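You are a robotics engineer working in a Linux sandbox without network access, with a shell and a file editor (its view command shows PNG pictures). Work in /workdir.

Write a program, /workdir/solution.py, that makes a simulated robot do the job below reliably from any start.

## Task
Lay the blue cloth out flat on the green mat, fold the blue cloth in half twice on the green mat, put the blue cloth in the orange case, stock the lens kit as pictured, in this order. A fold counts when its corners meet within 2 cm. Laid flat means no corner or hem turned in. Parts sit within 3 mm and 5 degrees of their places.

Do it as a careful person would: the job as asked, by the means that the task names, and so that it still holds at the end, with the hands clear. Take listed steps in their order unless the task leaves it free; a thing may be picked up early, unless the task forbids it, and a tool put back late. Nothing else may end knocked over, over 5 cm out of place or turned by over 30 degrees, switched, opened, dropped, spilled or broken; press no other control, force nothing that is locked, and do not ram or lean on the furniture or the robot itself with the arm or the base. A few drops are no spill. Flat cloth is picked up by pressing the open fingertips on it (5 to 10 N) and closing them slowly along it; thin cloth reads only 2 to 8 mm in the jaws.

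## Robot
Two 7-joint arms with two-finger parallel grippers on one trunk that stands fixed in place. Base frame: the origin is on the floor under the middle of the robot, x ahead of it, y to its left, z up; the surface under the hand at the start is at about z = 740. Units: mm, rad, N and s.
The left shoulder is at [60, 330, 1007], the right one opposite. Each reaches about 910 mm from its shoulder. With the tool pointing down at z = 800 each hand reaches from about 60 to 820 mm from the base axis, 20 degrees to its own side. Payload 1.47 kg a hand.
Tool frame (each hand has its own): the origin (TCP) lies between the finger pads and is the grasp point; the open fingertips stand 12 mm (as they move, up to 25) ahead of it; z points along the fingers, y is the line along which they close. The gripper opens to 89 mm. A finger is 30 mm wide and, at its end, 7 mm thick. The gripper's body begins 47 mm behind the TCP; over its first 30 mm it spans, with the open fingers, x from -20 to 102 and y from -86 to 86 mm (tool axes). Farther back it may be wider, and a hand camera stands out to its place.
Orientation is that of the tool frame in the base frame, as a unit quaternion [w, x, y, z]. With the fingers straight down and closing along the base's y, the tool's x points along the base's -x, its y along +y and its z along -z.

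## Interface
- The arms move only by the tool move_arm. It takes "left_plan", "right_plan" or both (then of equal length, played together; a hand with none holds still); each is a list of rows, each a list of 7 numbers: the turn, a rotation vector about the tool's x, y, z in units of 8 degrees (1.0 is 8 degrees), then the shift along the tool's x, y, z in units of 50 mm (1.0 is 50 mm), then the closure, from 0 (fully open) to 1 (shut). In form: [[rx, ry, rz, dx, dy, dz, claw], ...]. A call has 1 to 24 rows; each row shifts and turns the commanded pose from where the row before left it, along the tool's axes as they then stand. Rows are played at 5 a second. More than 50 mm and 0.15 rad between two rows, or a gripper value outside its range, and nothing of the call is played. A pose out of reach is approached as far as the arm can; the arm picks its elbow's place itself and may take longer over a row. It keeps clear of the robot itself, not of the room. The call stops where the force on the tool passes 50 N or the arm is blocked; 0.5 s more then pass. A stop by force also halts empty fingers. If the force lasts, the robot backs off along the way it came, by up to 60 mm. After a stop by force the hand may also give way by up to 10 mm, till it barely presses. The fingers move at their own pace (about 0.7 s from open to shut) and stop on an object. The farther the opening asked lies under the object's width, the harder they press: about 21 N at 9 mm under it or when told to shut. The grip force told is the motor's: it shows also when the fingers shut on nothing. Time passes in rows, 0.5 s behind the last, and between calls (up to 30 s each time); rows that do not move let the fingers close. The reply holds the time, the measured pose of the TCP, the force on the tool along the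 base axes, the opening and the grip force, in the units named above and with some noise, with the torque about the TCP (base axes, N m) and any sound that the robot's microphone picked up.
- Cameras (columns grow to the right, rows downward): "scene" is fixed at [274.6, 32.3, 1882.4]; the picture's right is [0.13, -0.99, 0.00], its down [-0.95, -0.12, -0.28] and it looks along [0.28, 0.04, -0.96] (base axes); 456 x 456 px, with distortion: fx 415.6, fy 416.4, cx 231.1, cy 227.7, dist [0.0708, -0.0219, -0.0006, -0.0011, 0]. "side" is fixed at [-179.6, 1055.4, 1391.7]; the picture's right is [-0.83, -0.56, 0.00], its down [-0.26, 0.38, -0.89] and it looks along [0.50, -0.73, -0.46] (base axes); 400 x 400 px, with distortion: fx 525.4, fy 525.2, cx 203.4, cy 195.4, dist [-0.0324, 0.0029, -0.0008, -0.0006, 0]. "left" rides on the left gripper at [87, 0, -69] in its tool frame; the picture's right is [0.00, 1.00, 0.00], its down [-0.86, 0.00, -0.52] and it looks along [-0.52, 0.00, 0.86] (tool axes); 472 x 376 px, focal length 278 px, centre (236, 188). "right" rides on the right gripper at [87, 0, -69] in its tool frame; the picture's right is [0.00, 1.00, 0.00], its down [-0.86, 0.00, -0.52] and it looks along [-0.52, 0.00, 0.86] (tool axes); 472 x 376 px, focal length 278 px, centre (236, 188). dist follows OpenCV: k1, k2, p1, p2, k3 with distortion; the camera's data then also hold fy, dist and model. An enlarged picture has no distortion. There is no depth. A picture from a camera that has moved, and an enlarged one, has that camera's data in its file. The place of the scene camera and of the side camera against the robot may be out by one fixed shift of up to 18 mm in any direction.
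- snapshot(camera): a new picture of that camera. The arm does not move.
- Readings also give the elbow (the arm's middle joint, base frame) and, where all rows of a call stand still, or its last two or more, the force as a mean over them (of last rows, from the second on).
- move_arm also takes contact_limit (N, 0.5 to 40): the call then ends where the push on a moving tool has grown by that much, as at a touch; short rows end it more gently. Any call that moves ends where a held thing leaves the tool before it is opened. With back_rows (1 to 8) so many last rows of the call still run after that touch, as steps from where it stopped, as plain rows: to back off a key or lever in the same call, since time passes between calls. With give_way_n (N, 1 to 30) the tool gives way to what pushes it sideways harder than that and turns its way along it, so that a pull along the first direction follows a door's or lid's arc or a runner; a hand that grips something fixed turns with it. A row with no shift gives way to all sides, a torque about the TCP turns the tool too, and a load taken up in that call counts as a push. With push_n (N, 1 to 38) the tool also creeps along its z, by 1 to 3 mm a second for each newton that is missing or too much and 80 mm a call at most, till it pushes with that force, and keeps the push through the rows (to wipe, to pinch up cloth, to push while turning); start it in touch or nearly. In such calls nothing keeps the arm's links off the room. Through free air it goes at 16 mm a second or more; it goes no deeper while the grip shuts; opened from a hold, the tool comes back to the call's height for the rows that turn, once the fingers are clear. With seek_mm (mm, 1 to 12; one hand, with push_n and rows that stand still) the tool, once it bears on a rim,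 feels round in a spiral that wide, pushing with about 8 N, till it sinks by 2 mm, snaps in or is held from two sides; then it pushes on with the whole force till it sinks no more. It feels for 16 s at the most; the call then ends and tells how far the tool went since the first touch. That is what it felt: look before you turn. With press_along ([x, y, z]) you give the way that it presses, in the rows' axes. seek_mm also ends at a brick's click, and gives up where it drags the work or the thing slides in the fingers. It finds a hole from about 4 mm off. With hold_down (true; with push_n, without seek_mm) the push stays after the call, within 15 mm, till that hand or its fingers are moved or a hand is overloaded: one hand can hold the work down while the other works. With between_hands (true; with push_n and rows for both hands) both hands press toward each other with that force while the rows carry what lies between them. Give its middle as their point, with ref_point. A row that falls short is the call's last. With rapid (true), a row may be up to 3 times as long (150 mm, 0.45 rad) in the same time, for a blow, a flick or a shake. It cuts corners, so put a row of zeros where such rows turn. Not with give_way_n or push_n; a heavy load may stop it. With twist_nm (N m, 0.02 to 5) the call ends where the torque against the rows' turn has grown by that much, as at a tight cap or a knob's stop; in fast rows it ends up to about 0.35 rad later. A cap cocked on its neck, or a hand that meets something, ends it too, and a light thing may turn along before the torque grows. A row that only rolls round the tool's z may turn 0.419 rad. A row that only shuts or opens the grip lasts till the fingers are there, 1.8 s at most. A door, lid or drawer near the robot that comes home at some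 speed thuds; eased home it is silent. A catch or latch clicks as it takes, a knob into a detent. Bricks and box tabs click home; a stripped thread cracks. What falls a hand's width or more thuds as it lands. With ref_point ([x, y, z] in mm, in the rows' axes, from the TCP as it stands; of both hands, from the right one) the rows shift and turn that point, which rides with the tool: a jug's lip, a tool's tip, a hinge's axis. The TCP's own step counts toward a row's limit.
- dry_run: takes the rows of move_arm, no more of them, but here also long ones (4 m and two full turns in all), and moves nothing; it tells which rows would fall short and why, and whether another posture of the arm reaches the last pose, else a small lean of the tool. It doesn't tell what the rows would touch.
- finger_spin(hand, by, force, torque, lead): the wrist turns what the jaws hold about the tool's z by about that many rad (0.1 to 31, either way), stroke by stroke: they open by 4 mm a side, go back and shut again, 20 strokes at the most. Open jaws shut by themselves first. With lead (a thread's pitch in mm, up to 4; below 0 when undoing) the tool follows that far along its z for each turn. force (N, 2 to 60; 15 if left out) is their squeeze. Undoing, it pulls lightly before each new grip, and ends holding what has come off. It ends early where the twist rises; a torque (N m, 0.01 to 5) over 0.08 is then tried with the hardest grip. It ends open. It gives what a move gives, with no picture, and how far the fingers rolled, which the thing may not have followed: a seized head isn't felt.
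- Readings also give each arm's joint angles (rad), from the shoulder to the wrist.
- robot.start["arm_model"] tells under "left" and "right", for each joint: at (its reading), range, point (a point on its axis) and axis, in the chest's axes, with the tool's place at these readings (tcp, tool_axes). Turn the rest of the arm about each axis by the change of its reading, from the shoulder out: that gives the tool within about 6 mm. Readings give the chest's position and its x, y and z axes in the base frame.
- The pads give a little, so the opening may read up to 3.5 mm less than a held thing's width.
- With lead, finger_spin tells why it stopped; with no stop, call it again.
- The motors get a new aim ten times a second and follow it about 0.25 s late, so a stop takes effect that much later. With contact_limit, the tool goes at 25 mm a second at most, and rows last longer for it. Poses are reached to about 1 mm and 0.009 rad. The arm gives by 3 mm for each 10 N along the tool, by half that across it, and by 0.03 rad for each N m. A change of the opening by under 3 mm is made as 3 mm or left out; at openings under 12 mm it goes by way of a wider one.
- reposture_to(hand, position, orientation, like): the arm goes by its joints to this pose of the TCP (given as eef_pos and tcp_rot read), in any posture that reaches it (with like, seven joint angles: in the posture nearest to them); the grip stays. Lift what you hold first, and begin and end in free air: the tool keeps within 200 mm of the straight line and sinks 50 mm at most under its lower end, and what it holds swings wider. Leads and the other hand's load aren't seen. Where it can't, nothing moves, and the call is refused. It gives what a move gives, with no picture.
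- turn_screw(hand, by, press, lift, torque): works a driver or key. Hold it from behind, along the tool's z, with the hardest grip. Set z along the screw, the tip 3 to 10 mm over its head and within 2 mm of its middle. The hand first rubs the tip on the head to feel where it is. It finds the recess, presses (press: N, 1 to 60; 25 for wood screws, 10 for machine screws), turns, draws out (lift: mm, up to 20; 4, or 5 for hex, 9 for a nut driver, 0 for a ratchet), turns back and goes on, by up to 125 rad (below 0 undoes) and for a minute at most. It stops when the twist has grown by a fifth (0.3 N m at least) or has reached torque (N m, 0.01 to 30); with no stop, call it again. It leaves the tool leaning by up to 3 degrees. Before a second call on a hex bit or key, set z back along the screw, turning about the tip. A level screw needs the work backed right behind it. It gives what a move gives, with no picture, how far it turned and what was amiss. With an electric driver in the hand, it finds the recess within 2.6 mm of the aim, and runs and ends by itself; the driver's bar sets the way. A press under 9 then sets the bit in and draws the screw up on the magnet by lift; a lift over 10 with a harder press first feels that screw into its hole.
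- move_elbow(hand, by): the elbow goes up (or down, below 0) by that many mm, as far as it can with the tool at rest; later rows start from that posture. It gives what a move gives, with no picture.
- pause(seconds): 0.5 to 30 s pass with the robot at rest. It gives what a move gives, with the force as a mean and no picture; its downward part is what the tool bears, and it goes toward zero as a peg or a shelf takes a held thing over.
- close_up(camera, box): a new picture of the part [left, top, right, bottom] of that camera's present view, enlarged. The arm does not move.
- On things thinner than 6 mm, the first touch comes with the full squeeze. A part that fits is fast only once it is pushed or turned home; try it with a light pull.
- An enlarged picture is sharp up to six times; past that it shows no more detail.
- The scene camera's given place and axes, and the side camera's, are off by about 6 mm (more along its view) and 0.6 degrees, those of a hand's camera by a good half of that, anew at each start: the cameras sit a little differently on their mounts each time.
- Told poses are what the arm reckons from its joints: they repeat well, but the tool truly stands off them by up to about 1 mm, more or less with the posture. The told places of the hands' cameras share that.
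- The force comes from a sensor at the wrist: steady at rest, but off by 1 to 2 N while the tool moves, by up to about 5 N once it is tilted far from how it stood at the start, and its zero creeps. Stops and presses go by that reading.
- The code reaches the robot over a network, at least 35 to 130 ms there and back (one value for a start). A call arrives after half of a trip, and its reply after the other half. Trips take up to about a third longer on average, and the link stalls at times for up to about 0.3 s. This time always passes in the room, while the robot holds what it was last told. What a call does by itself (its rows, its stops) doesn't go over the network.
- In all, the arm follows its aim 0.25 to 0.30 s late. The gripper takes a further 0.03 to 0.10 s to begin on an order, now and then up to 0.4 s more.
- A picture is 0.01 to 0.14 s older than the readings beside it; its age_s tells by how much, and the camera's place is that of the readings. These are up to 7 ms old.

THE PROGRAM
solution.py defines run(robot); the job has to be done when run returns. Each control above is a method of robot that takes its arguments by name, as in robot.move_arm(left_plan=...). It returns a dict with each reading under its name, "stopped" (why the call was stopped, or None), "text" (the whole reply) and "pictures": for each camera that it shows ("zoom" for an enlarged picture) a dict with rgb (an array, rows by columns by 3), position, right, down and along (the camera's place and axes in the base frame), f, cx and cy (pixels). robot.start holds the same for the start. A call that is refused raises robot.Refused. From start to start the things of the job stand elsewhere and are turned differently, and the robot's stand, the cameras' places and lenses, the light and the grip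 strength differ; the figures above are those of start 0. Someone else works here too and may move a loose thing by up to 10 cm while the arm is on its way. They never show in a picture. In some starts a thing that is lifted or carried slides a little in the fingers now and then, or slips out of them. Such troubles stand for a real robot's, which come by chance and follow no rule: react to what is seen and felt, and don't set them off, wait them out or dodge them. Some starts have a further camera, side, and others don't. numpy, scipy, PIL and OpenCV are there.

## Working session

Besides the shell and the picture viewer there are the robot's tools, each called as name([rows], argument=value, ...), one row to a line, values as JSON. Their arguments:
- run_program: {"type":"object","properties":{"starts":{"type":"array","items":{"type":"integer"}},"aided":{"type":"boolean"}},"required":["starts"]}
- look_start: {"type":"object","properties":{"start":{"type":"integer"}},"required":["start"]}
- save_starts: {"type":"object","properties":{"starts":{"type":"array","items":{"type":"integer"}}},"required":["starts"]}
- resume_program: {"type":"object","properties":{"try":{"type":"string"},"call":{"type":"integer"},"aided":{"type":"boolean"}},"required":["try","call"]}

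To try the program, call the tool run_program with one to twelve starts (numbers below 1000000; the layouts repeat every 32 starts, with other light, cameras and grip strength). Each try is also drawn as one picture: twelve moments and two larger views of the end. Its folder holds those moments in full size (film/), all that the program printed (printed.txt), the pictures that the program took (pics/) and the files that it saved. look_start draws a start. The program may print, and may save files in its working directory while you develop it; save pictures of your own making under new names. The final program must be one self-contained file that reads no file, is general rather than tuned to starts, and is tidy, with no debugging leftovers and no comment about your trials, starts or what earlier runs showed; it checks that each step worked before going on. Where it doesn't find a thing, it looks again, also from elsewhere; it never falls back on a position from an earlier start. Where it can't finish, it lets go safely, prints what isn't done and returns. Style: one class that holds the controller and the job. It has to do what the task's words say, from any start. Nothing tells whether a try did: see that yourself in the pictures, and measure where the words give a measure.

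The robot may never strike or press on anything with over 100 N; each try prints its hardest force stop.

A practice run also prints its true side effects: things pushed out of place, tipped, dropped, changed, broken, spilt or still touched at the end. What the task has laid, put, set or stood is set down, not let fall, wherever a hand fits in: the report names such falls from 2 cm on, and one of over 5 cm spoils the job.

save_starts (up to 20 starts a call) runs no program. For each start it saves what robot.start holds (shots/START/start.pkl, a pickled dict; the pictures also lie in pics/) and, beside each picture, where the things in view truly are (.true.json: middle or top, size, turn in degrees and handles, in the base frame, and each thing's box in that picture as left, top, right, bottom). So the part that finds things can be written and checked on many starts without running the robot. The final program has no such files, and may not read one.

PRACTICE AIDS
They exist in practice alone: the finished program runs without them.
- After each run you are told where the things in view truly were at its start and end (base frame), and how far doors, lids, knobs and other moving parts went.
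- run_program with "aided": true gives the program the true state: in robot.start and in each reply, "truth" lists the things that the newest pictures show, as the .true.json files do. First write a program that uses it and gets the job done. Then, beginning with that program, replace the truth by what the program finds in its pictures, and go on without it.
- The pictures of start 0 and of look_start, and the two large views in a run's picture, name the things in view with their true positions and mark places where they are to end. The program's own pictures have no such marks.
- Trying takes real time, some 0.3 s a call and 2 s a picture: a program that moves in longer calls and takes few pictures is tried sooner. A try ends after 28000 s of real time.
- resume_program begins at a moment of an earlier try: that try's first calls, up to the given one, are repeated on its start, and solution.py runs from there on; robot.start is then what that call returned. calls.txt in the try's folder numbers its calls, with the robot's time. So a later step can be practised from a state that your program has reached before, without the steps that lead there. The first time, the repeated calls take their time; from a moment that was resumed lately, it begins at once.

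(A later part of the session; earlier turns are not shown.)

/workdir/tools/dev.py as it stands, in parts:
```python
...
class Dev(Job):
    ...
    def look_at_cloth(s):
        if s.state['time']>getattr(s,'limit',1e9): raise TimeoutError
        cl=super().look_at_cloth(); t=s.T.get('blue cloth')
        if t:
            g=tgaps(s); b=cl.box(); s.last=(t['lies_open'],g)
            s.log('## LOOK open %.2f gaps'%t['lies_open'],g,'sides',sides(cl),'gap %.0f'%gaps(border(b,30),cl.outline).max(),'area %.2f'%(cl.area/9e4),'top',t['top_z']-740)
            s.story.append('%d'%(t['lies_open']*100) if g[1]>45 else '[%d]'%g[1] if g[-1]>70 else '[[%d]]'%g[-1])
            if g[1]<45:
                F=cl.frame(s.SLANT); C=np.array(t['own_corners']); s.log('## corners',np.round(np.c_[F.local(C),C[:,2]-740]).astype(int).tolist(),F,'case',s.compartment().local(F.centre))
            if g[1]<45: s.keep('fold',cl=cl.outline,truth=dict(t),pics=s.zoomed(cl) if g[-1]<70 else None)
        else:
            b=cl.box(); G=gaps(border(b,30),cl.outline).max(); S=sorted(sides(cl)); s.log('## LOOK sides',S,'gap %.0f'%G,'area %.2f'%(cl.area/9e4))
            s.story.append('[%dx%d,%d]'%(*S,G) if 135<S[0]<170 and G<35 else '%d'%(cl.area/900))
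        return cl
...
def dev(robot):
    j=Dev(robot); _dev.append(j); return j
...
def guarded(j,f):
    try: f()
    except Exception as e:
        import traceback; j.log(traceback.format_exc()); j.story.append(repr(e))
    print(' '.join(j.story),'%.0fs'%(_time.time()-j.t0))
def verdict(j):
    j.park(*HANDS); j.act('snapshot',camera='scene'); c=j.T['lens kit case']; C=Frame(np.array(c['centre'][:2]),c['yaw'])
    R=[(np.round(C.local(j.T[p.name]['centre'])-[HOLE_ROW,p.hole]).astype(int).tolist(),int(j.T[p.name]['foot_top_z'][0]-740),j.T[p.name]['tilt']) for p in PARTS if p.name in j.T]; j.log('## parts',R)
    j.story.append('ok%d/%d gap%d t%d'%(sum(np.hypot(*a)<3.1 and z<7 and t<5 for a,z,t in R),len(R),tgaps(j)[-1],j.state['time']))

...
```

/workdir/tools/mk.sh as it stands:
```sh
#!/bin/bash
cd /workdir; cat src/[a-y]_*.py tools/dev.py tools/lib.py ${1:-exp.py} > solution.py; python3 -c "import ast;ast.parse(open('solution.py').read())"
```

```bash
cd /workdir && cat src/i_fold.py src/b_cloth.py
```

```text
    # ------------------------------------------------------------------------------ folding

    def toe_pose(self, ahead, side, height):
        """The pose at the brink for the open right hand, leaning toward the table, with its lower fingertip at that place."""
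        forward, up = self.TOE_SPAN / 2 * heading(self.TOE_LEAN)
        return rolled_pose(self.brink.at(ahead + forward, side), height + up, 0, self.TOE_LEAN, -90)

    def feel_brink(self):
        """Find the table's front edge with a fingertip."""
        side = 15 - CLOTH_SIDE / 2
        self.opening["right"] = self.TOE_SPAN
        self.park("left")
        self.move(step=30, right=self.way_to("right", self.toe_pose(-35, side, -26)))
        goal = self.toe_pose(20, side, -26)
        if not self.feel("right", goal, 2.5, step=4):
            raise Trouble("the fingertip did not meet the table's edge")
        self.brink = Frame(self.brink.at(18 + self.pose("right")[0] - goal[0], 0), 0)
        self.move(step=30, right=[self.toe_pose(-25, side, height) for height in (-26, 130)])

    def clamp_overhang(self, side):
        """Slip the right hand's lower finger under the cloth that overhangs the brink, and shut the upper one on it."""
        self.opening["right"] = self.TOE_SPAN
        self.move(right=self.way_to("right", self.toe_pose(-35, side, 10)))
        self.move(step=10, right=[self.toe_pose(ahead, side, -30) for ahead in (-35, -2)])
        self.move(step=5, right=[self.toe_pose(-2, side, -5), self.toe_pose(1, side, 3)])
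        rows = []
        for opening in np.linspace(self.TOE_SPAN, 0, 11)[1:]:
            self.opening["right"] = opening
            rows.append(self.row("right", shift=(0, self.TOE_SPAN / 20, 0)))
        self.play({"right": rows + [self.row("right")] * 3})
        self.note("clamp", 10 * self.width("right"))
        if not self.BOTH_HEMS[0] < self.width("right") < self.BOTH_HEMS[1]:
            self.opening["right"] = self.TOE_SPAN
            self.move(step=10, right=[self.toe_pose(1, side, 3), self.toe_pose(-45, side, -8)])
            raise Trouble("the fingers did not get both corners flat")

    def scoop(self, hand, edge, inward, depth, tilt=0):
        """Take an edge of the cloth: one finger presses that far inside it, and the other sweeps the edge up to it."""
        span = depth + 10
        yaw = nearest(bearing(inward) + 90, 0, 180)
        pose = tip_pose(edge + (depth - span / 2) * inward, 0, yaw, tilt, 4 * np.sign(heading(yaw + 90) @ inward))
        self.pinch(span, 25, span / 2 * inward, **{hand: pose})

    def fold_once(self, cloth):
        """Lift the flat cloth by its middle line, and lay it down with one end of its hems over the table's edge."""
        square, sides, poses = cloth.frame(self.work.angle), {hand: 128 * left for hand, left in SIDE.items()}, {}
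        self.opening.update({hand: FULL_OPENING for hand in HANDS})
        self.move(**{hand: self.way_to(hand, self.reaching(hand, square.at(0, side), 150, square.angle + 90))
                     for hand, side in sides.items()})
        for hand, side in sides.items():
            below = self.cloth_below(hand)
            far, near = (below.edge(square, 0, sign, side - 8 * SIDE[hand]) for sign in (FAR, NEAR))
            hem = below.edge(square, 1, SIDE[hand], 0)
            if abs(far + near) > 30 or abs(hem - side) > 40:
                raise Trouble("the cloth does not lie where it did")
            middle = (far + near) / 2 if abs(far - near - CLOTH_SIDE) < 8 else 0
            poses[hand] = self.reaching(hand, square.at(middle, hem - 22 * SIDE[hand]), 0, square.angle + 90)
        self.pinch(**poses)
        sides = {hand: left * dist(*map(tip_of, poses.values())) / 2 for hand, left in SIDE.items()}
        self.move(step=20, **{hand: self.raised(hand, 150) for hand in HANDS})
        self.carry(self.brink, sides, [(-25, 160, 0), (-25, 75, 0)], 25)
        self.carry(self.strip_place(self.brink), sides, [(60, 70, 20), (102, 52, 30), (134, 18, 32)], 15)
        self.cloth_place = self.brink.at(80, 0)
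        self.slip_off(*HANDS)

    def measure_strip(self, cloth):
        """The middle of the once folded cloth's crease, facing away from its hems, and how far its ends lie from there."""
        rough = cloth.frame(self.SLANT)
        hem = [rough.at(cloth.edge(rough, 0, NEAR, side), side) for side in (-120, 120)]
        self.move(left=self.way_to("left", tip_pose(rough.at(50, 0), 150, rough.angle)))
        below = self.cloth_below("left")
        crease = [rough.at(below.edge(rough, 0, FAR, side), side) for side in (-90, 90)]
        strip = Frame(np.mean(crease, 0), bearing(hem[1] - hem[0]) - 90)
        right, left = (below.edge(strip, 1, sign, -100) for sign in (-1, 1))
        if (abs(left - right - CLOTH_SIDE) > 14 or dist(strip.at(-CLOTH_SIDE / 4, 0), rough.centre) > 25
                or abs((crease[1] - crease[0]) @ strip.ahead) > 14):
            raise Trouble("the cloth does not lie where it did")
        strip = Frame(strip.at(0, (left + right) / 2), strip.angle)
        return strip, (right - left) / 2, below.edge(strip, 1, -1, -25)

    def fold_again(self, cloth):
        """Take the folded cloth's right end by both its corners, and turn it over onto the left end."""
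        strip, hem_end, crease_end = self.measure_strip(cloth)
        overhang, side = self.brink.local(strip.at(-CLOTH_SIDE / 2, hem_end))
        self.note(strip, hem_end, crease_end, overhang)
        if not -42 < overhang < -13:
            raise Trouble("the corner does not lie just over the table's edge")
        self.move(left=self.way_to("left", self.reaching("left", strip.at(30, -60), 190, strip.angle)))
        self.clamp_overhang(side + 9)
        tilt = self.lean_for("left", strip.angle, strip.at(-20, crease_end), strip.at(-20, -crease_end))[0]
        self.scoop("left", strip.at(-20, crease_end), strip.left, 30, tilt)
        corner, crease = strip.local(self.brink.at(1, side + 9)), np.array([-20, crease_end + 30])
        facing = next((facing for facing in (strip.angle, 0, 10) if reach_margin(
            "right", rolled_pose(strip.at(*corner * [1, -1]), 14, facing, self.TOE_LEAN, 90)) > 20), 20)
        # The share of the way, the height, the right wrist's roll and the left hand's lean. The top half is laid
        # a little toward the hems, because towing draws it back.
        stations = [(0.02, 25, -75, 0), (0.16, 65, -40, 0), (0.32, 90, -15, 5), (0.5, 100, 0, 10),
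                    (0.68, 85, 20, 20), (0.85, 55, 55, 28), (0.97, 28, 80, 30), (1.012, 14, 90, 30)]
        self.move(step=15,
                  right=[rolled_pose(strip.at(*corner * [1, 1 - 2 * share] - [3 * share, 0]), height, share * facing, self.TOE_LEAN, turn)
                         for share, height, turn, _ in stations],
                  left=[tip_pose(strip.at(*crease * [1, 1 - 2 * share]), height, strip.angle, tilt, -lean)
                        for share, height, _, lean in stations])
        self.check_hold(*HANDS)
        self.cloth_place, self.spine_side = strip.at(-CLOTH_SIDE / 4, CLOTH_SIDE / 4), strip.angle - 90
        self.slip_off(*HANDS)

    def tow(self, start, tilt):
        """Tow the cloth a first stretch, see how far askew it trails, and steer it into the case accordingly."""
        def follow(course):
            self.move(step=16, right=[tip_pose(place.centre, height, place.angle + 90, tilt) for place, height in course])
            self.check_hold("right")

        stretch = [(place, min(37 + 12 * index, height)) for index, (place, height) in enumerate(self.course(start, self.CRAB)[:8])]
        follow(stretch)
        here = stretch[-1][0]
        tail = self.cloth_below("right").farthest(-heading(here.angle + self.CRAB))
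        crab = np.clip(nearest(bearing(here.centre - tail) - here.angle, 0), -10, 30)
        self.note("krab", crab)
        follow(self.course(here, crab))

    def put_in_case(self, cloth, setbacks):
        """Tow the folded cloth by its closed corner over the case's rim and down into its compartment.

        Pulled along that diagonal, all four layers trail alike and their corners stay together.
        """
        piece = cloth.frame(self.spine_side)
        self.park("left")
        self.search_case([self.overview("right", self.case.centre[1])])
        corner = Frame(piece.at(CLOTH_SIDE / 4, CLOTH_SIDE / 4), piece.angle + 45)
        course = self.course(Frame(corner.at(-self.BITE, 0), corner.angle), 2 * self.CRAB)
        tilt = next((tilt for tilt in range(0, 40, 4) if all(
            reach_margin("right", tip_pose(place.centre, height, place.angle + 90, tilt)) > 25 for place, height in course)), 40)
        self.move(right=self.way_to("right", tip_pose(piece.at(20, 20), 130, corner.angle + 90, tilt)))
        below = self.cloth_below("right")
        if dist(below.frame(piece.angle).centre, piece.centre) > 15:
            raise Trouble("the cloth does not lie where it did")
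        corner = Frame(piece.at(below.edge(piece, 0, FAR, 40), below.edge(piece, 1, 1, 40)), corner.angle)
        self.scoop("right", corner.centre, -corner.ahead, self.BITE, tilt)
        if self.width("right") < self.ALL_LAYERS and setbacks < 2:
            raise Trouble("the fingers did not get all the layers")
        self.tow(Frame(corner.at(-self.BITE, 0), corner.angle), tilt)
        self.cloth_place = self.compartment().centre
        self.slip_off("right")

    def lies_on_mat(self, cloth):
        x, y = cloth.outline.T
        return x.min() > self.front + 3 and y.max() < self.left_edge - 3 and self.case.outside(cloth.outline, *CASE_HALF).min() > 0

    def lies_in_case(self, cloth):
        return self.compartment().outside(cloth.outline, 100, 100).max() < 0

    def sound_folds(self, cloth, folds, leeway):
        """How many of the folds that were made show with their corners together."""
        if self.case.outside(cloth.outline, *CASE_HALF).min() < 0:
            return 2 if folds == 2 and self.lies_in_case(cloth) and cloth.is_quartered(leeway) else 0
        return 2 if folds == 2 and cloth.is_quartered(7 + leeway) else int(folds > 0 and cloth.is_halved())

    def pack_cloth(self):
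        """Look at the cloth and take it one step further, till it lies folded in the case. A poor fold is made anew."""
        folds, refolds, setbacks, done = 0, 0, 0, []
        for _ in range(200):
            try:
                cloth = self.look_at_cloth()
                made, folds = folds, self.sound_folds(cloth, folds, refolds)
                if folds == 2 and self.lies_in_case(cloth):
                    return
                if made and not folds:
                    self.tell("The cloth does not lie neatly folded: it is opened again.")
                    refolds, done = refolds + (not setbacks), ["stuck"]
                if setbacks > 2:
                    folds, done = 0, ["stuck"]
                if folds == 2:
                    self.put_in_case(cloth, setbacks)
                elif folds == 1:
                    folds = 2
                    self.fold_again(cloth)
                elif cloth.is_flat(min(done.count("smoothed"), 5)) and self.lies_on_mat(cloth) and setbacks < 3:
                    folds, done = 1, []
                    self.fold_once(cloth)
                else:
                    go = self.open_cloth(cloth, done)
                    done = [] if go == "gathered" else done + [go]
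                setbacks = 0
            except Trouble as trouble:
                self.tell(f"Handling the cloth: {trouble}.")
                setbacks += 1
                if setbacks > 9:
                    raise
            self.free_hands()
        raise Trouble("the cloth did not get folded and into the case")

    # ------------------------------------------------------------------------------ the whole job

    def prepare(self):
        """Get to know the cameras and the table, and clear the room that the cloth needs."""
        for hand in HANDS:
            self.take_easy_posture(hand)
        for hand in HANDS:
            self.calibrate(hand)
        cloth = self.survey()
        self.cloth_place, self.work, self.brink = cloth.centre, self.choose_work_place(), self.choose_brink()
        self.make_room(cloth)
        self.feel_brink()

    def inspect(self):
        """Look into the case once more, and seat again what does not sit in its hole."""
        for _ in range(2):
            view = self.look_down("right", self.case.at(HOLE_ROW, 0), 330, azimuth("right", self.case.centre))
            loose = [part for part in PARTS if not self.is_seated(part, view)]
            if not loose:
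                break
            self.stock(loose)
        self.cloth_place = self.compartment().centre
        cloth = self.look_at_cloth()
        if not (cloth.is_quartered(12) and self.lies_in_case(cloth)):
            raise Trouble("the cloth no longer lies folded in the case")

    def run(self):
        steps = [("clearing room for the cloth", self.prepare), ("laying out, folding and packing the cloth", self.pack_cloth),
                 ("stocking the lens kit", self.stock), ("the last check", self.inspect)]
        try:
            while steps:
                steps[0][1]()
                del steps[0]
            print("The cloth lies folded in the case, and the lens kit is stocked.")
        except Trouble as trouble:
            print(f"Stopped because {trouble}. Not done: {'; '.join(name for name, _ in steps)}.")
        self.withdraw()

    def withdraw(self):
        """Lower whatever a hand still holds till it rests, let go, and take the hands clear."""
        for hand in HANDS:
            with suppress(Trouble):
                pose = self.pose(hand)
                if self.opening[hand] == 0 and self.width(hand) > 0.7:
                    self.feel(hand, lifted(pose, TABLE - tip_of(pose)[2]), 3)
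                    self.set_jaws(**{hand: min(self.width(hand) + 25, FULL_OPENING)})
        for hand in HANDS:
            with suppress(Trouble):
                self.park(hand)


# ---------------------------------------------------------------------------------- the cloth

@dataclass
class Corner:
    """A sharp turn of the cloth's outline, with the two straight runs that leave it."""
    point: np.ndarray
    edges: np.ndarray
    lengths: np.ndarray
    angle: float
    blunt: float
    clean: float

    @property
    def inward(self):
        return unit(self.edges.sum(0))

    @property
    def doubt(self):
        """Near zero for a true corner that lies flat and free."""
        return (max(abs(self.angle - 92) - 4, 0) / 12 + max(self.blunt - 2.5, 0) / 2
                + max(55 - self.lengths.min(), 0) / 25 + max(65 - self.clean, 0) / 25)


class Cloth:
    """The blue cloth as it shows on a map of the table."""

    def __init__(self, plan):
        self.plan = plan
        r, g, b = np.moveaxis(cv2.GaussianBlur(plan.rgb.astype(np.float32), (0, 0), 0.8 / plan.step) + 2, -1, 0)
        blueness = (b - g) / (b + g)
        blue = (blueness > 0.07) & ((b - r) / (b + r) > 0.15) & plan.seen
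        count, labels, stats, _ = cv2.connectedComponentsWithStats(blue.astype(np.uint8))
        if count < 2 or stats[1:, 4].max() * plan.step ** 2 < 1500:
            raise Trouble("the cloth is not in view")
        body = (labels == 1 + np.argmax(stats[1:, 4])).astype(np.uint8)
        contour = max(cv2.findContours(body, cv2.RETR_EXTERNAL, cv2.CHAIN_APPROX_NONE)[0], key=len)
        self.mask = cv2.drawContours(np.zeros_like(body), [contour], -1, 1, -1)
        self.area = float(self.mask.sum()) * plan.step ** 2
        self.centre = plan.world(np.argwhere(self.mask).mean(0)[::-1])
        self.cut_off = bool((cv2.dilate(self.mask, np.ones((5, 5), np.uint8), borderValue=0).astype(bool)
                             & ~np.pad(plan.seen[1:-1, 1:-1], 1)).any())
        self.outline = self._resample(plan.world(contour[:, 0]))
        self.creases = self._creases(np.log(b), np.log(r))
        self.corners = sorted(self._corners(), key=lambda corner: corner.doubt)

    @staticmethod
    def _resample(points):
        """The outline anticlockwise, one point to the millimetre."""
        points = gaussian_filter1d(points, 1.0, axis=0, mode="wrap")
        if cv2.contourArea(points.astype(np.float32), True) < 0:
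            points = points[::-1]
        closed = np.vstack([points, points[:1]])
        run = np.r_[0, np.cumsum(np.linalg.norm(np.diff(closed, axis=0), axis=1))]
        return np.column_stack([np.interp(np.arange(run[-1]), run, closed[:, i]) for i in (0, 1)])

    def _creases(self, *channels):
        """Where shading or a hem shows that the cloth is not one smooth layer."""
        step = self.plan.step
        inner = (cv2.distanceTransform(self.mask, cv2.DIST_L2, 3) * step > 3.5).astype(np.float32)

        def blur(layer, sigma):
            weight = cv2.GaussianBlur(inner, (0, 0), sigma / step)
            return cv2.GaussianBlur(layer * inner, (0, 0), sigma / step) / np.maximum(weight, 1e-3)

        blue, red = channels
        shade = np.abs(blur(blue, 1.8) - blur(blue, 9.0)) / 0.055
        sheen = np.abs(blur(red - blue, 1.8) - blur(red - blue, 9.0)) / 0.09
        return (np.maximum(shade, sheen) > 1) & (inner > 0)

    def _straight_run(self, index, way):
        """The line along which the outline leaves a point, and how far it keeps to it."""
        points = self.outline[(index + way * np.arange(330)) % len(self.outline)]
        length = 22
        while True:
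            part = points[4:length]
            middle = part.mean(0)
            along = np.linalg.svd(part - middle, full_matrices=False)[2][0]
            along *= np.sign(along @ (part[-1] - part[0]))
            ahead = points[length:length + 6]
            if len(ahead) < 6 or np.abs((ahead - middle) @ perp(along)).max() > 2.0 + length / 100:
                return middle, along, length
            length += 4

    def _corners(self):
        line, span = self.outline, 12
        back, ahead = np.roll(line, span, 0) - line, np.roll(line, -span, 0) - line
        turn = np.degrees(np.arctan2(ahead[:, 0] * back[:, 1] - ahead[:, 1] * back[:, 0], (back * ahead).sum(1))) % 360
        sharpest = np.min([np.roll(turn, k) for k in range(-span, span + 1)], 0)
        creases = self.plan.world(np.argwhere(self.creases)[:, ::-1])
        for index in np.flatnonzero((turn == sharpest) & (turn < 135)):
            (p, a, length_a), (q, b, length_b) = self._straight_run(index, 1), self._straight_run(index, -1)
            angle = np.degrees(np.arccos(np.clip(a @ b, -1, 1)))
            if not 30 < angle < 150:
                continue
            point = p + a * np.linalg.solve(np.column_stack([a, -b]), q - p)[0]
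            radii = np.sort(np.linalg.norm(creases - point, axis=1))
            enough = int(25 / self.plan.step ** 2)
            clean = radii[enough] if len(radii) > enough else CLOTH_SIDE
            blunt = np.linalg.norm(line - point, axis=1).min()
            if blunt > 8:
                point = line[index]
            yield Corner(point, np.array([a, b]), np.array([length_a, length_b], float), angle, blunt, clean)

    def along_outline(self, point, length=0):
        """The outline's point at that distance round from `point`, and the inward normal there."""
        line = self.outline
        index = np.argmin(np.linalg.norm(line - point, axis=1)) + int(length)
        return line[index % len(line)], perp(unit(line[(index + 12) % len(line)] - line[(index - 12) % len(line)]))

    def inner_points(self):
        """Points all over the cloth, and how far each lies inside its outline."""
        points = self.plan.points(self.mask)[::7]
        return points, self.plan.sample(cv2.distanceTransform(self.mask, cv2.DIST_L2, 5), points) * self.plan.step

    def box(self):
        """The corners, anticlockwise, of the smallest rectangle round the cloth."""
        corners = cv2.boxPoints(cv2.minAreaRect(self.outline.astype(np.float32))).astype(float)
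        return corners if cv2.contourArea(corners.astype(np.float32), True) > 0 else corners[::-1]

    def frame(self, angle):
        """The middle of the cloth's box, facing along the side that is nearest to that angle."""
        box = self.box()
        return Frame(box.mean(0), nearest(bearing(box[1] - box[0]), angle, 90))

    def farthest(self, direction):
        return self.outline[np.argmax(self.outline @ direction)]

    def edge(self, frame, axis, sign, across):
        """Where the outline crosses an axis of a frame on one side, that far off the axis."""
        local = frame.local(self.outline)
        reach = sign * local[np.abs(local[:, 1 - axis] - across) < 14, axis]
        if len(reach) < 10:
            raise Trouble("the cloth does not lie where it did")
        return sign * float(np.median(reach[reach > reach.max() - 10]))

    def side_corners(self, square, side):
        """For each hand, the corner at its end of the near or the far side."""
        return {hand: self.farthest(side * square.ahead + left * square.left) for hand, left in SIDE.items()}

    def flat_corners(self, angle):
        """Where the four corners of the spread cloth lie, and where they belong in the flat square that fits it best."""
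        half, rough = HEM_LENGTH / 2, self.frame(angle)
        x, y, angle = least_squares(lambda place: Frame(place[:2], place[2]).outside(self.outline[::6], half, half),
                                    [*rough.centre, rough.angle], loss="cauchy", f_scale=2).x
        square = Frame(np.array([x, y]), angle).corners(half, half)
        return np.array([self.farthest(corner - [x, y]) for corner in square]), square

    def breadth(self, tip, outward):
        """How broad the cloth is just behind a tip: about 20 at a sharp corner, and more at one that is turned in."""
        behind, across = Frame(tip, bearing(outward)).local(self.outline).T
        return float(np.ptp(across[behind > -8]))

    def is_spread(self):
        return self.area > 0.73 * CLOTH_SIDE ** 2

    def free_hem(self, angle, side):
        """For each hand its end of a whole straight hem along the near or far side; None if none shows there.

        A cloth that is folded into a triangle shows hems too, but they are doubled and slant by half a right angle.
        """
        hems, most_slant = [], np.interp(self.area / CLOTH_SIDE ** 2, [0.38, 0.42, 0.49, 0.51], [0, 27, 27, 43])
        for turn in (0, -18, 18, -35, 35):
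            ends = self.side_corners(Frame(self.centre, angle + turn), side)
            length, slant = dist(*ends.values()), abs(nearest(bearing(ends["left"] - ends["right"]) - 90 - angle, 0))
            if 185 < length < 315 and slant < most_slant and gaps(np.linspace(*ends.values()), self.outline).max() < 28:
                hems.append((length - slant, ends))
        return max(hems, key=lambda hem: hem[0])[1] if hems else None

    def dents(self, square):
        """Where the outline stays well inside its square, worst first: the point, the inward direction and the lack."""
        rim, dents = border(square, 30), []
        lacks = gaps(rim, self.outline)
        for index in np.argsort(-lacks):
            edge, inward = self.along_outline(rim[index])
            if lacks[index] > 6.5 and all(dist(edge, other) > 70 for other, _, _ in dents):
                dents.append((edge, inward, lacks[index]))
        return dents

    def is_flat(self, leeway):
        """Whether the cloth fills its whole square, with no corner or hem turned in."""
        tips, square = self.flat_corners(0)
        return (not self.cut_off and np.linalg.norm(tips - square, axis=1).max() < 6 + leeway
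                and gaps(border(square, 30), self.outline).max() < 5.5 + leeway)

    def fills(self, least, most, gap):
        """Whether the short and the long side of the cloth's box lie within these limits, and the cloth fills that box."""
        box = self.box()
        sides = np.sort([dist(box[0], box[1]), dist(box[1], box[2])])
        return not self.cut_off and (least < sides).all() and (sides < most).all() and gaps(border(box, 30), self.outline).max() < gap

    def is_halved(self):
        return self.fills((138, 285), (158, 310), 24)

    def is_quartered(self, leeway):
        """Whether the cloth is folded twice. Layers that are out of line make it larger."""
        return self.fills(135, 154.5 + leeway, 40)
```

```bash
cd /workdir && sed -i "s/if s.state\['time'\]>getattr(s,'limit',1e9): raise TimeoutError/if s.state['time']>getattr(s,'limit',1e9) or (_time.time()-s.t0>getattr(s,'wall',1e9) and 's' not in s.story): raise TimeoutError/" tools/dev.py && cat > tools/exp_full.py <<'E'
def run(robot):
    j=dev(robot); j.zooms=0; j.limit=2500; j.wall=2900
    def f(): j.run(); verdict(j)
    guarded(j,f)
E
tools/mk.sh tools/exp_full.py && grep -n "TimeoutError" solution.py && cp -r src src_103 && nproc
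```

```text
1919:        if s.state['time']>getattr(s,'limit',1e9) or (_time.time()-s.t0>getattr(s,'wall',1e9) and 's' not in s.story): raise TimeoutError
2
```

run_program(starts=[68,69,70,80,87,88,89,90,91,93,94,96], aided=true)

```text
start 68: the program ran to its end; ended at 1211 s after 553 calls; force stops 0; side effects: none; picture: runs/103_start68/film.png
truly, at the start (base frame, mm): blue cloth middle [691.0, 106.0, 760.0], its own corners [[667.0, 211.0, 745.0], [649.0, 127.0, 741.0], [657.0, 1.0, 741.0], [754.0, 132.0, 741.0]], 22% lying open; green mat top [725.0, 5.0, 740.0], turned 90.0 degrees; orange case top [677.0, -203.0, 744.0], turned 83.0 degrees; lens kit case middle [673.0, -241.0, 754.0], turned -97.0 degrees; lens fluid bottle middle [636.0, -12.0, 778.0], turned -131.0 degrees; swab tube middle [482.0, -136.0, 781.0], turned 146.0 degrees; tissue pot middle [485.0, -227.0, 763.0], turned -95.0 degrees; pen torch middle [436.0, -50.0, 772.0], turned -126.0 degrees; pocket microscope middle [591.0, -435.0, 764.0], turned -172.0 degrees
truly, at the end (base frame, mm): blue cloth middle [677.0, -209.0, 748.0], its own corners [[613.0, -140.0, 745.0], [608.0, -138.0, 745.0], [608.0, -140.0, 751.0], [622.0, -148.0, 758.0]], 24% lying open; green mat top [725.0, 5.0, 740.0], turned 90.0 degrees; orange case top [677.0, -203.0, 744.0], turned 83.0 degrees; lens kit case middle [673.0, -241.0, 754.0], turned -97.0 degrees; lens fluid bottle middle [734.0, -347.0, 782.0], turned -166.0 degrees; swab tube middle [696.0, -342.0, 785.0], turned 114.0 degrees; tissue pot middle [653.0, -338.0, 767.0], turned -115.0 degrees; pen torch middle [616.0, -332.0, 776.0], turned -171.0 degrees; pocket microscope middle [585.0, -329.0, 768.0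], turned -168.0 degrees
The cloth lies folded in the case, and the lens kit is stocked.
e e m m m 22 D d1 l349/2 A s345/2/2 a46 P0 A s239/2/2 a47 53 W 53 T 70 A s284/2/2 82 g 94 x 94 x 95 x 96 u15 u15 98 x 96 u12 u6 96 x 97 F ! [38] ! D d0 l310/2 A s282/2/2 a31 P0 A s238/3/2 a45 52 W 53 ! 53 ! 53 ! 53 D d0 l314/2 A s309/2/2 a38 P0 A s258/2/2 a79 82 x 77 T 87 g 98 x 99 F ! [14] G c24 [[20]] C k19 [[21]] s s s s s [[21]] ok5/5 gap21 t1210 2048s

start 69: the program ran to its end; ended at 1444 s after 575 calls; force stops 0; side effects: none; picture: runs/103_start69/film.png
truly, at the start (base frame, mm): blue cloth middle [560.0, 102.0, 763.0], its own corners [[509.0, 191.0, 744.0], [515.0, 95.0, 740.0], [576.0, -18.0, 741.0], [629.0, 146.0, 740.0]], 26% lying open; green mat top [625.0, 5.0, 740.0], turned 90.0 degrees; orange case top [594.0, -306.0, 744.0], turned 81.0 degrees; lens kit case middle [588.0, -344.0, 754.0], turned -99.0 degrees; lens fluid bottle middle [379.0, -378.0, 778.0], turned -163.0 degrees; swab tube middle [401.0, -202.0, 781.0], turned -69.0 degrees; tissue pot middle [550.0, -80.0, 763.0], turned 4.0 degrees; pen torch middle [362.0, -118.0, 772.0], turned -86.0 degrees; pocket microscope middle [414.0, -442.0, 764.0], turned 95.0 degrees
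truly, at the end (base frame, mm): blue cloth middle [550.0, 353.0, 762.0], its own corners [[572.0, 419.0, 760.0], [486.0, 337.0, 764.0], [582.0, 436.0, 748.0], [494.0, 362.0, 756.0]], 14% lying open; green mat top [625.0, 5.0, 740.0], turned 90.0 degrees; orange case top [594.0, -306.0, 744.0], turned 81.0 degrees; lens kit case middle [588.0, -344.0, 754.0], turned -99.0 degrees; lens fluid bottle middle [379.0, -378.0, 778.0], turned -163.0 degrees; swab tube middle [358.0, -209.0, 781.0], turned -67.0 degrees; tissue pot middle [371.0, -288.0, 763.0], turned -16.0 degrees; pen torch middle [349.0, -438.0, 772.0], turned -142.0 degrees; pocket microscope middle [414.0, -442.0, 764.0], turned 95.0 degrees; burnt lens middle [685.0, 640.0, 755.0], turned 90.0 degrees; lens coaster middle [685.0, 640.0, 743.0], turned -90.0 degrees
e e m m m 26 D d1 l361/2 A s351/2/2 a39 P0 A s247/2/2 a74 79 T 88 g 99 x 100 F [6] G c29 [[17]] C ! e [[21]] C k2 [[23]] ! d0 [27] D d3 l246/4 A s247/4/2 a30 [34] D d0 l353/2 A s344/2/3 a48 P0 A s209/2/3 a51 55 W 56 T e 63 W 64 A s228/2/3 67 W 70 T 69 W 70 A s221/2/2 80 D d0 l326/2 A s355/2/3 a42 P0 A s220/2/3 a45 52 D d2 l280/2 A s336/2/2 a31 34 D d5 l219/2 28 D d5 l335/2 A s344/2/10 a40 44 D d4 l209/2 24 D d4 l128/2 18 D d3 l113/6 TimeoutError() 2989s

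start 70: the program ran to its end; ended at 580 s after 298 calls; force stops 0; side effects: none; picture: runs/103_start70/film.png
truly, at the start (base frame, mm): blue cloth middle [643.0, 160.0, 762.0], its own corners [[657.0, 243.0, 746.0], [606.0, 171.0, 741.0], [593.0, 72.0, 741.0], [700.0, 153.0, 743.0]], 21% lying open; green mat top [725.0, 5.0, 740.0], turned 90.0 degrees; orange case top [700.0, -164.0, 744.0], turned 95.0 degrees; lens kit case middle [703.0, -202.0, 754.0], turned -85.0 degrees; lens fluid bottle middle [510.0, -47.0, 778.0], turned 46.0 degrees; swab tube middle [488.0, -206.0, 781.0], turned -158.0 degrees; tissue pot middle [439.0, 11.0, 763.0], turned -132.0 degrees; pen torch middle [438.0, -407.0, 772.0], turned 84.0 degrees; pocket microscope middle [523.0, -356.0, 764.0], turned 171.0 degrees
truly, at the end (base frame, mm): blue cloth middle [698.0, -168.0, 749.0], its own corners [[620.0, -106.0, 745.0], [631.0, -110.0, 750.0], [627.0, -102.0, 748.0], [623.0, -101.0, 748.0]], 25% lying open; green mat top [725.0, 5.0, 740.0], turned 90.0 degrees; orange case top [700.0, -164.0, 744.0], turned 95.0 degrees; lens kit case middle [703.0, -202.0, 754.0], turned -85.0 degrees; lens fluid bottle middle [785.0, -293.0, 782.0], turned 20.0 degrees; swab tube middle [745.0, -297.0, 785.0], turned -168.0 degrees; tissue pot middle [705.0, -302.0, 767.0], turned -168.0 degrees; pen torch middle [666.0, -303.0, 776.0], turned 101.0 degrees; pocket microscope middle [635.0, -308.0, 768.0], turned 180.0 degrees
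The cloth lies folded in the case, and the lens kit is stocked.
e e m m 21 D d1 l253/4 A s258/4/3 a43 45 T 85 g 97 x 100 F ! [5] G c31 [[10]] C ! [[11]] C k-4 [[12]] s s s s s [[12]] ok5/5 gap12 t579 978s

start 80: the program ran to its end; ended at 1008 s after 478 calls; force stops 0; side effects: none; picture: runs/103_start80/film.png
truly, at the start (base frame, mm): blue cloth middle [537.0, 112.0, 763.0], its own corners [[501.0, 178.0, 744.0], [521.0, 83.0, 741.0], [555.0, 9.0, 741.0], [568.0, 148.0, 741.0]], 19% lying open; green mat top [625.0, -45.0, 740.0], turned 90.0 degrees; orange case top [602.0, -233.0, 744.0], turned 75.0 degrees; lens kit case middle [592.0, -270.0, 754.0], turned -105.0 degrees; lens fluid bottle middle [421.0, -45.0, 778.0], turned 14.0 degrees; swab tube middle [332.0, -345.0, 781.0], turned -49.0 degrees; tissue pot middle [420.0, -290.0, 763.0], turned -5.0 degrees; pen torch middle [402.0, -439.0, 772.0], turned 120.0 degrees; pocket microscope middle [475.0, -54.0, 764.0], turned 115.0 degrees
truly, at the end (base frame, mm): blue cloth middle [585.0, -238.0, 748.0], its own corners [[525.0, -162.0, 754.0], [523.0, -165.0, 745.0], [525.0, -159.0, 746.0], [521.0, -165.0, 757.0]], 25% lying open; green mat top [625.0, -45.0, 740.0], turned 90.0 degrees; orange case top [602.0, -233.0, 744.0], turned 75.0 degrees; lens kit case middle [592.0, -270.0, 754.0], turned -105.0 degrees; lens fluid bottle middle [636.0, -383.0, 782.0], turned -39.0 degrees; swab tube middle [599.0, -374.0, 785.0], turned -60.0 degrees; tissue pot middle [559.0, -363.0, 767.0], turned -26.0 degrees; pen torch middle [521.0, -352.0, 776.0], turned 123.0 degrees; pocket microscope middle [492.0, -346.0, 768.0], turned -5.0 degrees; burnt lens middle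 [685.0, 590.0, 755.0], turned 90.0 degrees; lens coaster middle [685.0, 590.0, 743.0], turned -90.0 degrees
The cloth lies folded in the case, and the lens kit is stocked.
e e m m 19 D d3 l261/2 A s262/2/2 a36 41 D d0 l342/2 A s339/2/2 a44 P0 A s246/11/2 a73 77 T 85 g 97 x 100 F [5] G c21 ! [[22]] ! D d0 l266/2 A s255/2/3 a48 53 T 48 D d3 l336/2 A s335/2/2 a41 P0 A s242/2/2 a81 85 x 99 x 99 F [20] G c32 e [[24]] C k16 [[13]] s s s s s ! s [[13]] ok5/5 gap13 t1008 2009s

start 87: the program ran to its end; ended at 1436 s after 569 calls; force stops 0; side effects: none; picture: runs/103_start87/film.png
truly, at the start (base frame, mm): blue cloth middle [633.0, 264.0, 758.0], its own corners [[570.0, 338.0, 742.0], [585.0, 240.0, 747.0], [616.0, 145.0, 741.0], [661.0, 306.0, 741.0]], 24% lying open; green mat top [675.0, 55.0, 740.0], turned 90.0 degrees; orange case top [648.0, -140.0, 744.0], turned 91.0 degrees; lens kit case middle [649.0, -179.0, 754.0], turned -89.0 degrees; lens fluid bottle middle [403.0, -188.0, 778.0], turned 75.0 degrees; swab tube middle [527.0, -363.0, 781.0], turned 84.0 degrees; tissue pot middle [532.0, 115.0, 763.0], turned -99.0 degrees; pen torch middle [612.0, -1.0, 772.0], turned -12.0 degrees; pocket microscope middle [464.0, -70.0, 764.0], turned 45.0 degrees
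truly, at the end (base frame, mm): blue cloth middle [555.0, 183.0, 743.0], its own corners [[688.0, 52.0, 741.0], [675.0, 317.0, 749.0], [397.0, 317.0, 741.0], [448.0, 53.0, 741.0]], 90% lying open; green mat top [675.0, 55.0, 740.0], turned 90.0 degrees; orange case top [648.0, -140.0, 744.0], turned 91.0 degrees; lens kit case middle [649.0, -179.0, 754.0], turned -89.0 degrees; lens fluid bottle middle [403.0, -188.0, 778.0], turned 75.0 degrees; swab tube middle [527.0, -363.0, 781.0], turned 84.0 degrees; tissue pot middle [443.0, -288.0, 763.0], turned -137.0 degrees; pen torch middle [412.0, -379.0, 772.0], turned -110.0 degrees; pocket microscope middle [484.0, -220.0, 752.0], turned -4.0 degrees; leaflet middle [886.0, -159.0, 873.0], turned -91.0 degrees
e e m m ! m 24 D d3 l353/2 A s344/2/2 a40 P0 A s244/2/2 a68 71 T 74 A s291/2/2 78 g 93 x 89 x 100 F e [12] G c24 e [[20]] ! D d0 l190/2 [19] D d2 l222/3 25 D d3 l235/2 39 D d2 l346/2 A s326/2/2 a44 P0 A s231/2/2 e a48 53 D d0 l308/2 A s295/2/2 a39 51 D d2 l240/2 A s237/2/2 a27 e 31 D d1 l275/2 A s267/2/3 a30 P0 A s267/2/3 a36 41 D d0 l347/2 A s339/2/2 a46 P0 A s239/2/2 a58 65 W 69 T 68 W 74 A s275/2/2 84 g 89 u22 u21 86 u45 u32 92 u31 u29 TimeoutError() 2933s

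start 88: the program ran to its end; ended at 593 s after 308 calls; force stops 0; side effects: none; picture: runs/103_start88/film.png
truly, at the start (base frame, mm): blue cloth middle [605.0, 192.0, 761.0], its own corners [[596.0, 299.0, 741.0], [548.0, 212.0, 748.0], [547.0, 111.0, 741.0], [642.0, 128.0, 761.0]], 20% lying open; green mat top [625.0, 5.0, 740.0], turned 90.0 degrees; orange case top [616.0, -200.0, 744.0], turned 88.0 degrees; lens kit case middle [614.0, -239.0, 754.0], turned -92.0 degrees; lens fluid bottle middle [379.0, -240.0, 778.0], turned 46.0 degrees; swab tube middle [442.0, -325.0, 781.0], turned -116.0 degrees; tissue pot middle [346.0, -82.0, 763.0], turned 156.0 degrees; pen torch middle [322.0, -355.0, 772.0], turned -50.0 degrees; pocket microscope middle [478.0, -231.0, 764.0], turned 80.0 degrees
truly, at the end (base frame, mm): blue cloth middle [599.0, -207.0, 748.0], its own corners [[522.0, -147.0, 745.0], [520.0, -156.0, 762.0], [520.0, -155.0, 763.0], [522.0, -151.0, 745.0]], 25% lying open; green mat top [625.0, 5.0, 740.0], turned 90.0 degrees; orange case top [616.0, -200.0, 744.0], turned 88.0 degrees; lens kit case middle [614.0, -239.0, 754.0], turned -92.0 degrees; lens fluid bottle middle [684.0, -339.0, 782.0], turned 29.0 degrees; swab tube middle [646.0, -339.0, 785.0], turned -119.0 degrees; tissue pot middle [604.0, -336.0, 767.0], turned 113.0 degrees; pen torch middle [564.0, -336.0, 776.0], turned -46.0 degrees; pocket microscope middle [534.0, -334.0, 768.0], turned 76.0 degrees
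The cloth lies folded in the case, and the lens kit is stocked.
e e m m 20 D d2 l318/2 A s300/2/3 a50 56 W 61 T 77 g 95 x 100 x 100 x 100 F [6] G c26 [[13]] C k21 e [[19]] s s s s s [[19]] ok5/5 gap19 t593 993s

start 89: the program ran to its end; ended at 1375 s after 576 calls; force stops 0; side effects: none; picture: runs/103_start89/film.png
truly, at the start (base frame, mm): blue cloth middle [700.0, 262.0, 760.0], its own corners [[638.0, 349.0, 742.0], [654.0, 249.0, 741.0], [714.0, 115.0, 755.0], [777.0, 320.0, 741.0]], 31% lying open; green mat top [675.0, 55.0, 740.0], turned 90.0 degrees; orange case top [619.0, -172.0, 744.0], turned 91.0 degrees; lens kit case middle [619.0, -210.0, 754.0], turned -89.0 degrees; lens fluid bottle middle [438.0, -189.0, 778.0], turned 67.0 degrees; swab tube middle [395.0, -22.0, 781.0], turned -73.0 degrees; tissue pot middle [636.0, -7.0, 763.0], turned -164.0 degrees; pen torch middle [477.0, 24.0, 772.0], turned 137.0 degrees; pocket microscope middle [554.0, -19.0, 764.0], turned 86.0 degrees
truly, at the end (base frame, mm): blue cloth middle [616.0, -176.0, 750.0], its own corners [[548.0, -112.0, 753.0], [570.0, -97.0, 748.0], [553.0, -99.0, 757.0], [564.0, -124.0, 759.0]], 25% lying open; green mat top [675.0, 55.0, 740.0], turned 90.0 degrees; orange case top [619.0, -172.0, 744.0], turned 91.0 degrees; lens kit case middle [619.0, -210.0, 754.0], turned -89.0 degrees; lens fluid bottle middle [438.0, -189.0, 778.0], turned 67.0 degrees; swab tube middle [420.0, -279.0, 781.0], turned -108.0 degrees; tissue pot middle [402.0, -138.0, 763.0], turned 125.0 degrees; pen torch middle [430.0, -359.0, 772.0], turned 93.0 degrees; pocket microscope middle [480.0, -388.0, 752.0], turned 102.0 degrees; leaflet middle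 [842.0, -167.0, 873.0], turned -92.0 degrees
e e m m ! m m 31 D d1 l306/2 A s311/2/2 a35 40 D d1 l340/2 A s355/2/9 a39 43 D d3 l239/3 24 D d2 l162/2 19 D d2 l153/3 [41] D d3 l144/2 [40] D d4 l329/3 A s318/3/2 a37 P0 A s238/2/2 a33 37 D d3 l308/2 A s301/2/2 a26 30 D d4 l257/2 A s273/2/2 a32 35 D d4 l228/3 28 D d4 l232/4 28 D d3 l153/3 19 D d2 l219/9 28 D d2 l285/2 A s309/2/2 a54 56 W 60 T 77 g 91 g 92 u41 u19 89 x 95 u19 u14 93 x 94 x 98 F [11] G c22 e [[28]] C k1 TimeoutError() 2945s

start 90: the program ran to its end; ended at 681 s after 366 calls; force stops 0; side effects: none; picture: runs/103_start90/film.png
truly, at the start (base frame, mm): blue cloth middle [760.0, 227.0, 758.0], its own corners [[734.0, 329.0, 743.0], [701.0, 238.0, 743.0], [716.0, 111.0, 741.0], [795.0, 220.0, 741.0]], 25% lying open; green mat top [725.0, 55.0, 740.0], turned 90.0 degrees; orange case top [708.0, -302.0, 744.0], turned -85.0 degrees; lens kit case middle [705.0, -263.0, 754.0], turned 95.0 degrees; lens fluid bottle middle [542.0, -297.0, 778.0], turned -56.0 degrees; swab tube middle [522.0, -94.0, 781.0], turned -157.0 degrees; tissue pot middle [595.0, -9.0, 763.0], turned 50.0 degrees; pen torch middle [665.0, -72.0, 772.0], turned 13.0 degrees; pocket microscope middle [510.0, -235.0, 764.0], turned 150.0 degrees
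truly, at the end (base frame, mm): blue cloth middle [684.0, -314.0, 748.0], its own corners [[612.0, -256.0, 759.0], [608.0, -260.0, 754.0], [610.0, -254.0, 753.0], [607.0, -256.0, 764.0]], 25% lying open; green mat top [725.0, 55.0, 740.0], turned 90.0 degrees; orange case top [708.0, -302.0, 744.0], turned -85.0 degrees; lens kit case middle [705.0, -263.0, 754.0], turned 95.0 degrees; lens fluid bottle middle [625.0, -170.0, 782.0], turned -56.0 degrees; swab tube middle [663.0, -168.0, 785.0], turned 179.0 degrees; tissue pot middle [705.0, -165.0, 767.0], turned 15.0 degrees; pen torch middle [743.0, -162.0, 776.0], turned -8.0 degrees; pocket microscope middle [774.0, -160.0, 768.0], turned 13.0 degrees
The cloth lies folded in the case, and the lens kit is stocked.
e e m m m m m 25 D d2 l380/2 A s377/2/3 a40 P0 A s249/2/3 a69 74 T 87 g 99 F ! [8] G c25 [[14]] C k17 [[11]] s s s s s ! s U m e [[11]] ok5/5 gap11 t681 1072s

start 91: the program ran to its end; ended at 1362 s after 534 calls; force stops 0; side effects: none; picture: runs/103_start91/film.png
truly, at the start (base frame, mm): blue cloth middle [551.0, 151.0, 758.0], its own corners [[564.0, 241.0, 747.0], [516.0, 172.0, 741.0], [492.0, 75.0, 741.0], [607.0, 137.0, 742.0]], 19% lying open; green mat top [625.0, 5.0, 740.0], turned 90.0 degrees; orange case top [577.0, -137.0, 744.0], turned 88.0 degrees; lens kit case middle [576.0, -176.0, 754.0], turned -92.0 degrees; lens fluid bottle middle [361.0, -43.0, 778.0], turned 4.0 degrees; swab tube middle [361.0, -321.0, 781.0], turned 7.0 degrees; tissue pot middle [328.0, -178.0, 763.0], turned 110.0 degrees; pen torch middle [397.0, -402.0, 772.0], turned -165.0 degrees; pocket microscope middle [352.0, -246.0, 764.0], turned -90.0 degrees
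truly, at the end (base frame, mm): blue cloth middle [502.0, 185.0, 742.0], its own corners [[651.0, 328.0, 746.0], [626.0, 46.0, 741.0], [348.0, 44.0, 741.0], [363.0, 336.0, 748.0]], 98% lying open; green mat top [625.0, 5.0, 740.0], turned 90.0 degrees; orange case top [577.0, -137.0, 744.0], turned 88.0 degrees; lens kit case middle [576.0, -176.0, 754.0], turned -92.0 degrees; lens fluid bottle middle [491.0, -409.0, 778.0], turned -50.0 degrees; swab tube middle [361.0, -321.0, 781.0], turned 7.0 degrees; tissue pot middle [328.0, -178.0, 763.0], turned 110.0 degrees; pen torch middle [397.0, -402.0, 772.0], turned -165.0 degrees; pocket microscope middle [352.0, -246.0, 764.0], turned -90.0 degrees
e e m 19 D d1 l276/2 A s264/2/3 a27 P0 A s249/2/3 a28 32 D d0 l329/2 A s346/2/2 a34 P0 A s222/2/2 a74 e 79 T 84 g 96 x 100 F [11] G c23 e [[18]] C k22 [[18]] ! d0 [17] D d2 l239/3 25 D d0 l199/3 24 D d2 l339/3 A s339/3/3 a35 P0 A s215/2/3 a61 65 W 67 T e 69 W 71 A s235/2/2 72 W 72 T 72 W 74 A s223/2/3 74 D d0 l316/2 A s320/2/2 a34 P0 A s233/2/2 a68 76 T e 73 A s240/2/2 75 T 80 g 91 x 95 u21 u7 97 u15 u10 TimeoutError() 2920s

start 93: the program ran to its end; ended at 1986 s after 848 calls; force stops 0; side effects: none; picture: runs/103_start93/film.png
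truly, at the start (base frame, mm): blue cloth middle [661.0, 196.0, 760.0], its own corners [[634.0, 295.0, 742.0], [607.0, 201.0, 741.0], [625.0, 73.0, 741.0], [735.0, 210.0, 741.0]], 26% lying open; green mat top [725.0, 55.0, 740.0], turned 90.0 degrees; orange case top [708.0, -220.0, 744.0], turned -80.0 degrees; lens kit case middle [701.0, -182.0, 754.0], turned 100.0 degrees; lens fluid bottle middle [529.0, -345.0, 778.0], turned 172.0 degrees; swab tube middle [448.0, -12.0, 781.0], turned -54.0 degrees; tissue pot middle [577.0, 117.0, 763.0], turned 173.0 degrees; pen torch middle [447.0, -296.0, 772.0], turned 118.0 degrees; pocket microscope middle [481.0, -222.0, 764.0], turned -104.0 degrees
truly, at the end (base frame, mm): blue cloth middle [703.0, -222.0, 750.0], its own corners [[632.0, -149.0, 748.0], [637.0, -160.0, 750.0], [633.0, -166.0, 745.0], [630.0, -155.0, 749.0]], 25% lying open; green mat top [725.0, 55.0, 740.0], turned 90.0 degrees; orange case top [708.0, -220.0, 744.0], turned -80.0 degrees; lens kit case middle [701.0, -182.0, 754.0], turned 100.0 degrees; lens fluid bottle middle [612.0, -98.0, 782.0], turned 178.0 degrees; swab tube middle [650.0, -92.0, 785.0], turned -85.0 degrees; tissue pot middle [690.0, -84.0, 767.0], turned 141.0 degrees; pen torch middle [728.0, -77.0, 776.0], turned 122.0 degrees; pocket microscope middle [760.0, -70.0, 768.0], turned -111.0 degrees
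The cloth lies folded in the case, and the lens kit is stocked.
e e m m 26 D d1 l380/2 ! 43 D d1 l290/2 A s312/2/2 a44 P0 A s220/9/2 a61 64 W 65 ! 60 T 68 A s257/2/2 76 g 92 u41 u18 88 u42 u38 86 x 81 g 91 u25 u13 ! 93 u17 u7 96 u14 u9 98 u11 98 u11 100 u11 99 u10 98 u11 99 T e 85 g 97 x 100 u16 u11 98 u14 u11 98 u11 u10 100 u11 u10 100 u13 u11 100 u12 u11 100 A s272/2/2 88 D d0 l294/2 A s300/2/3 a24 28 D d4 l333/2 A s336/2/2 a47 P0 A s249/2/2 a62 71 T 83 g 88 x 86 x 82 A s273/2/2 84 g 94 x 95 g 95 x 96 x 97 u12 u12 ! 96 x 97 x 98 F ! [13] G c29 [[14]] C ! [[14]] C k0 [[17]] s s s s s s s [[17]] ok5/5 gap17 t1985 3038s

start 94: the program ran to its end; ended at 659 s after 336 calls; force stops 0; side effects: none; picture: runs/103_start94/film.png
truly, at the start (base frame, mm): blue cloth middle [599.0, 83.0, 761.0], its own corners [[558.0, 169.0, 745.0], [555.0, 72.0, 741.0], [574.0, -22.0, 741.0], [665.0, 124.0, 740.0]], 23% lying open; green mat top [675.0, -45.0, 740.0], turned 90.0 degrees; orange case top [639.0, -309.0, 744.0], turned 89.0 degrees; lens kit case middle [639.0, -347.0, 754.0], turned -91.0 degrees; lens fluid bottle middle [410.0, -316.0, 778.0], turned 129.0 degrees; swab tube middle [487.0, -248.0, 781.0], turned -72.0 degrees; tissue pot middle [693.0, -106.0, 763.0], turned -128.0 degrees; pen torch middle [446.0, -187.0, 772.0], turned 22.0 degrees; pocket microscope middle [428.0, -489.0, 764.0], turned -113.0 degrees
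truly, at the end (base frame, mm): blue cloth middle [641.0, -312.0, 749.0], its own corners [[586.0, -244.0, 747.0], [578.0, -249.0, 748.0], [568.0, -234.0, 749.0], [583.0, -236.0, 746.0]], 26% lying open; green mat top [675.0, -45.0, 740.0], turned 90.0 degrees; orange case top [640.0, -309.0, 744.0], turned 89.0 degrees; lens kit case middle [639.0, -347.0, 754.0], turned -91.0 degrees; lens fluid bottle middle [709.0, -446.0, 782.0], turned 126.0 degrees; swab tube middle [670.0, -445.0, 785.0], turned -113.0 degrees; tissue pot middle [629.0, -445.0, 767.0], turned -147.0 degrees; pen torch middle [591.0, -444.0, 776.0], turned -18.0 degrees; pocket microscope middle [561.0, -443.0, 768.0], turned -90.0 degrees
The cloth lies folded in the case, and the lens kit is stocked.
e e m m m 23 D d3 l335/2 A s335/2/3 a53 57 W 57 T 62 W 64 A s266/2/11 86 g 96 x 100 g 100 F [22] G c26 [[15]] C k8 e [[20]] s s s s s [[20]] ok5/5 gap20 t659 1079s

start 96: the program ran to its end; ended at 963 s after 420 calls; force stops 0; side effects: none; picture: runs/103_start96/film.png
truly, at the start (base frame, mm): blue cloth middle [641.0, 220.0, 762.0], its own corners [[654.0, 308.0, 742.0], [592.0, 232.0, 741.0], [580.0, 141.0, 741.0], [684.0, 220.0, 741.0]], 19% lying open; green mat top [675.0, 55.0, 740.0], turned 90.0 degrees; orange case top [632.0, -132.0, 744.0], turned 87.0 degrees; lens kit case middle [629.0, -170.0, 754.0], turned -93.0 degrees; lens fluid bottle middle [407.0, -216.0, 778.0], turned -12.0 degrees; swab tube middle [437.0, -364.0, 781.0], turned 64.0 degrees; tissue pot middle [460.0, -150.0, 763.0], turned -72.0 degrees; pen torch middle [444.0, -263.0, 772.0], turned -169.0 degrees; pocket microscope middle [521.0, -369.0, 764.0], turned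 -96.0 degrees
truly, at the end (base frame, mm): blue cloth middle [631.0, -137.0, 749.0], its own corners [[568.0, -65.0, 747.0], [588.0, -58.0, 747.0], [577.0, -58.0, 751.0], [573.0, -56.0, 753.0]], 24% lying open; green mat top [675.0, 55.0, 740.0], turned 90.0 degrees; orange case top [632.0, -132.0, 744.0], turned 87.0 degrees; lens kit case middle [629.0, -170.0, 754.0], turned -93.0 degrees; lens fluid bottle middle [698.0, -272.0, 782.0], turned -2.0 degrees; swab tube middle [658.0, -270.0, 785.0], turned 67.0 degrees; tissue pot middle [615.0, -267.0, 767.0], turned -99.0 degrees; pen torch middle [578.0, -264.0, 776.0], turned 179.0 degrees; pocket microscope middle [546.0, -263.0, 768.0], turned -94.0 degrees
The cloth lies folded in the case, and the lens kit is stocked.
e e 19 D d2 l286/2 A s275/2/4 a28 [44] D d1 l257/3 A s255/3/7 a28 [30] D d3 l296/2 A s288/2/3 a28 P0 A s218/3/3 a22 25 D d2 l285/3 A s311/3/2 a29 P0 A s217/2/2 a67 e 70 T 84 g 98 x 98 u9 97 x 97 u10 96 x 95 u11 u8 96 x 96 F [18] G c23 [[17]] C k4 [[21]] s s s s s [[21]] ok5/5 gap21 t963 1986s
```

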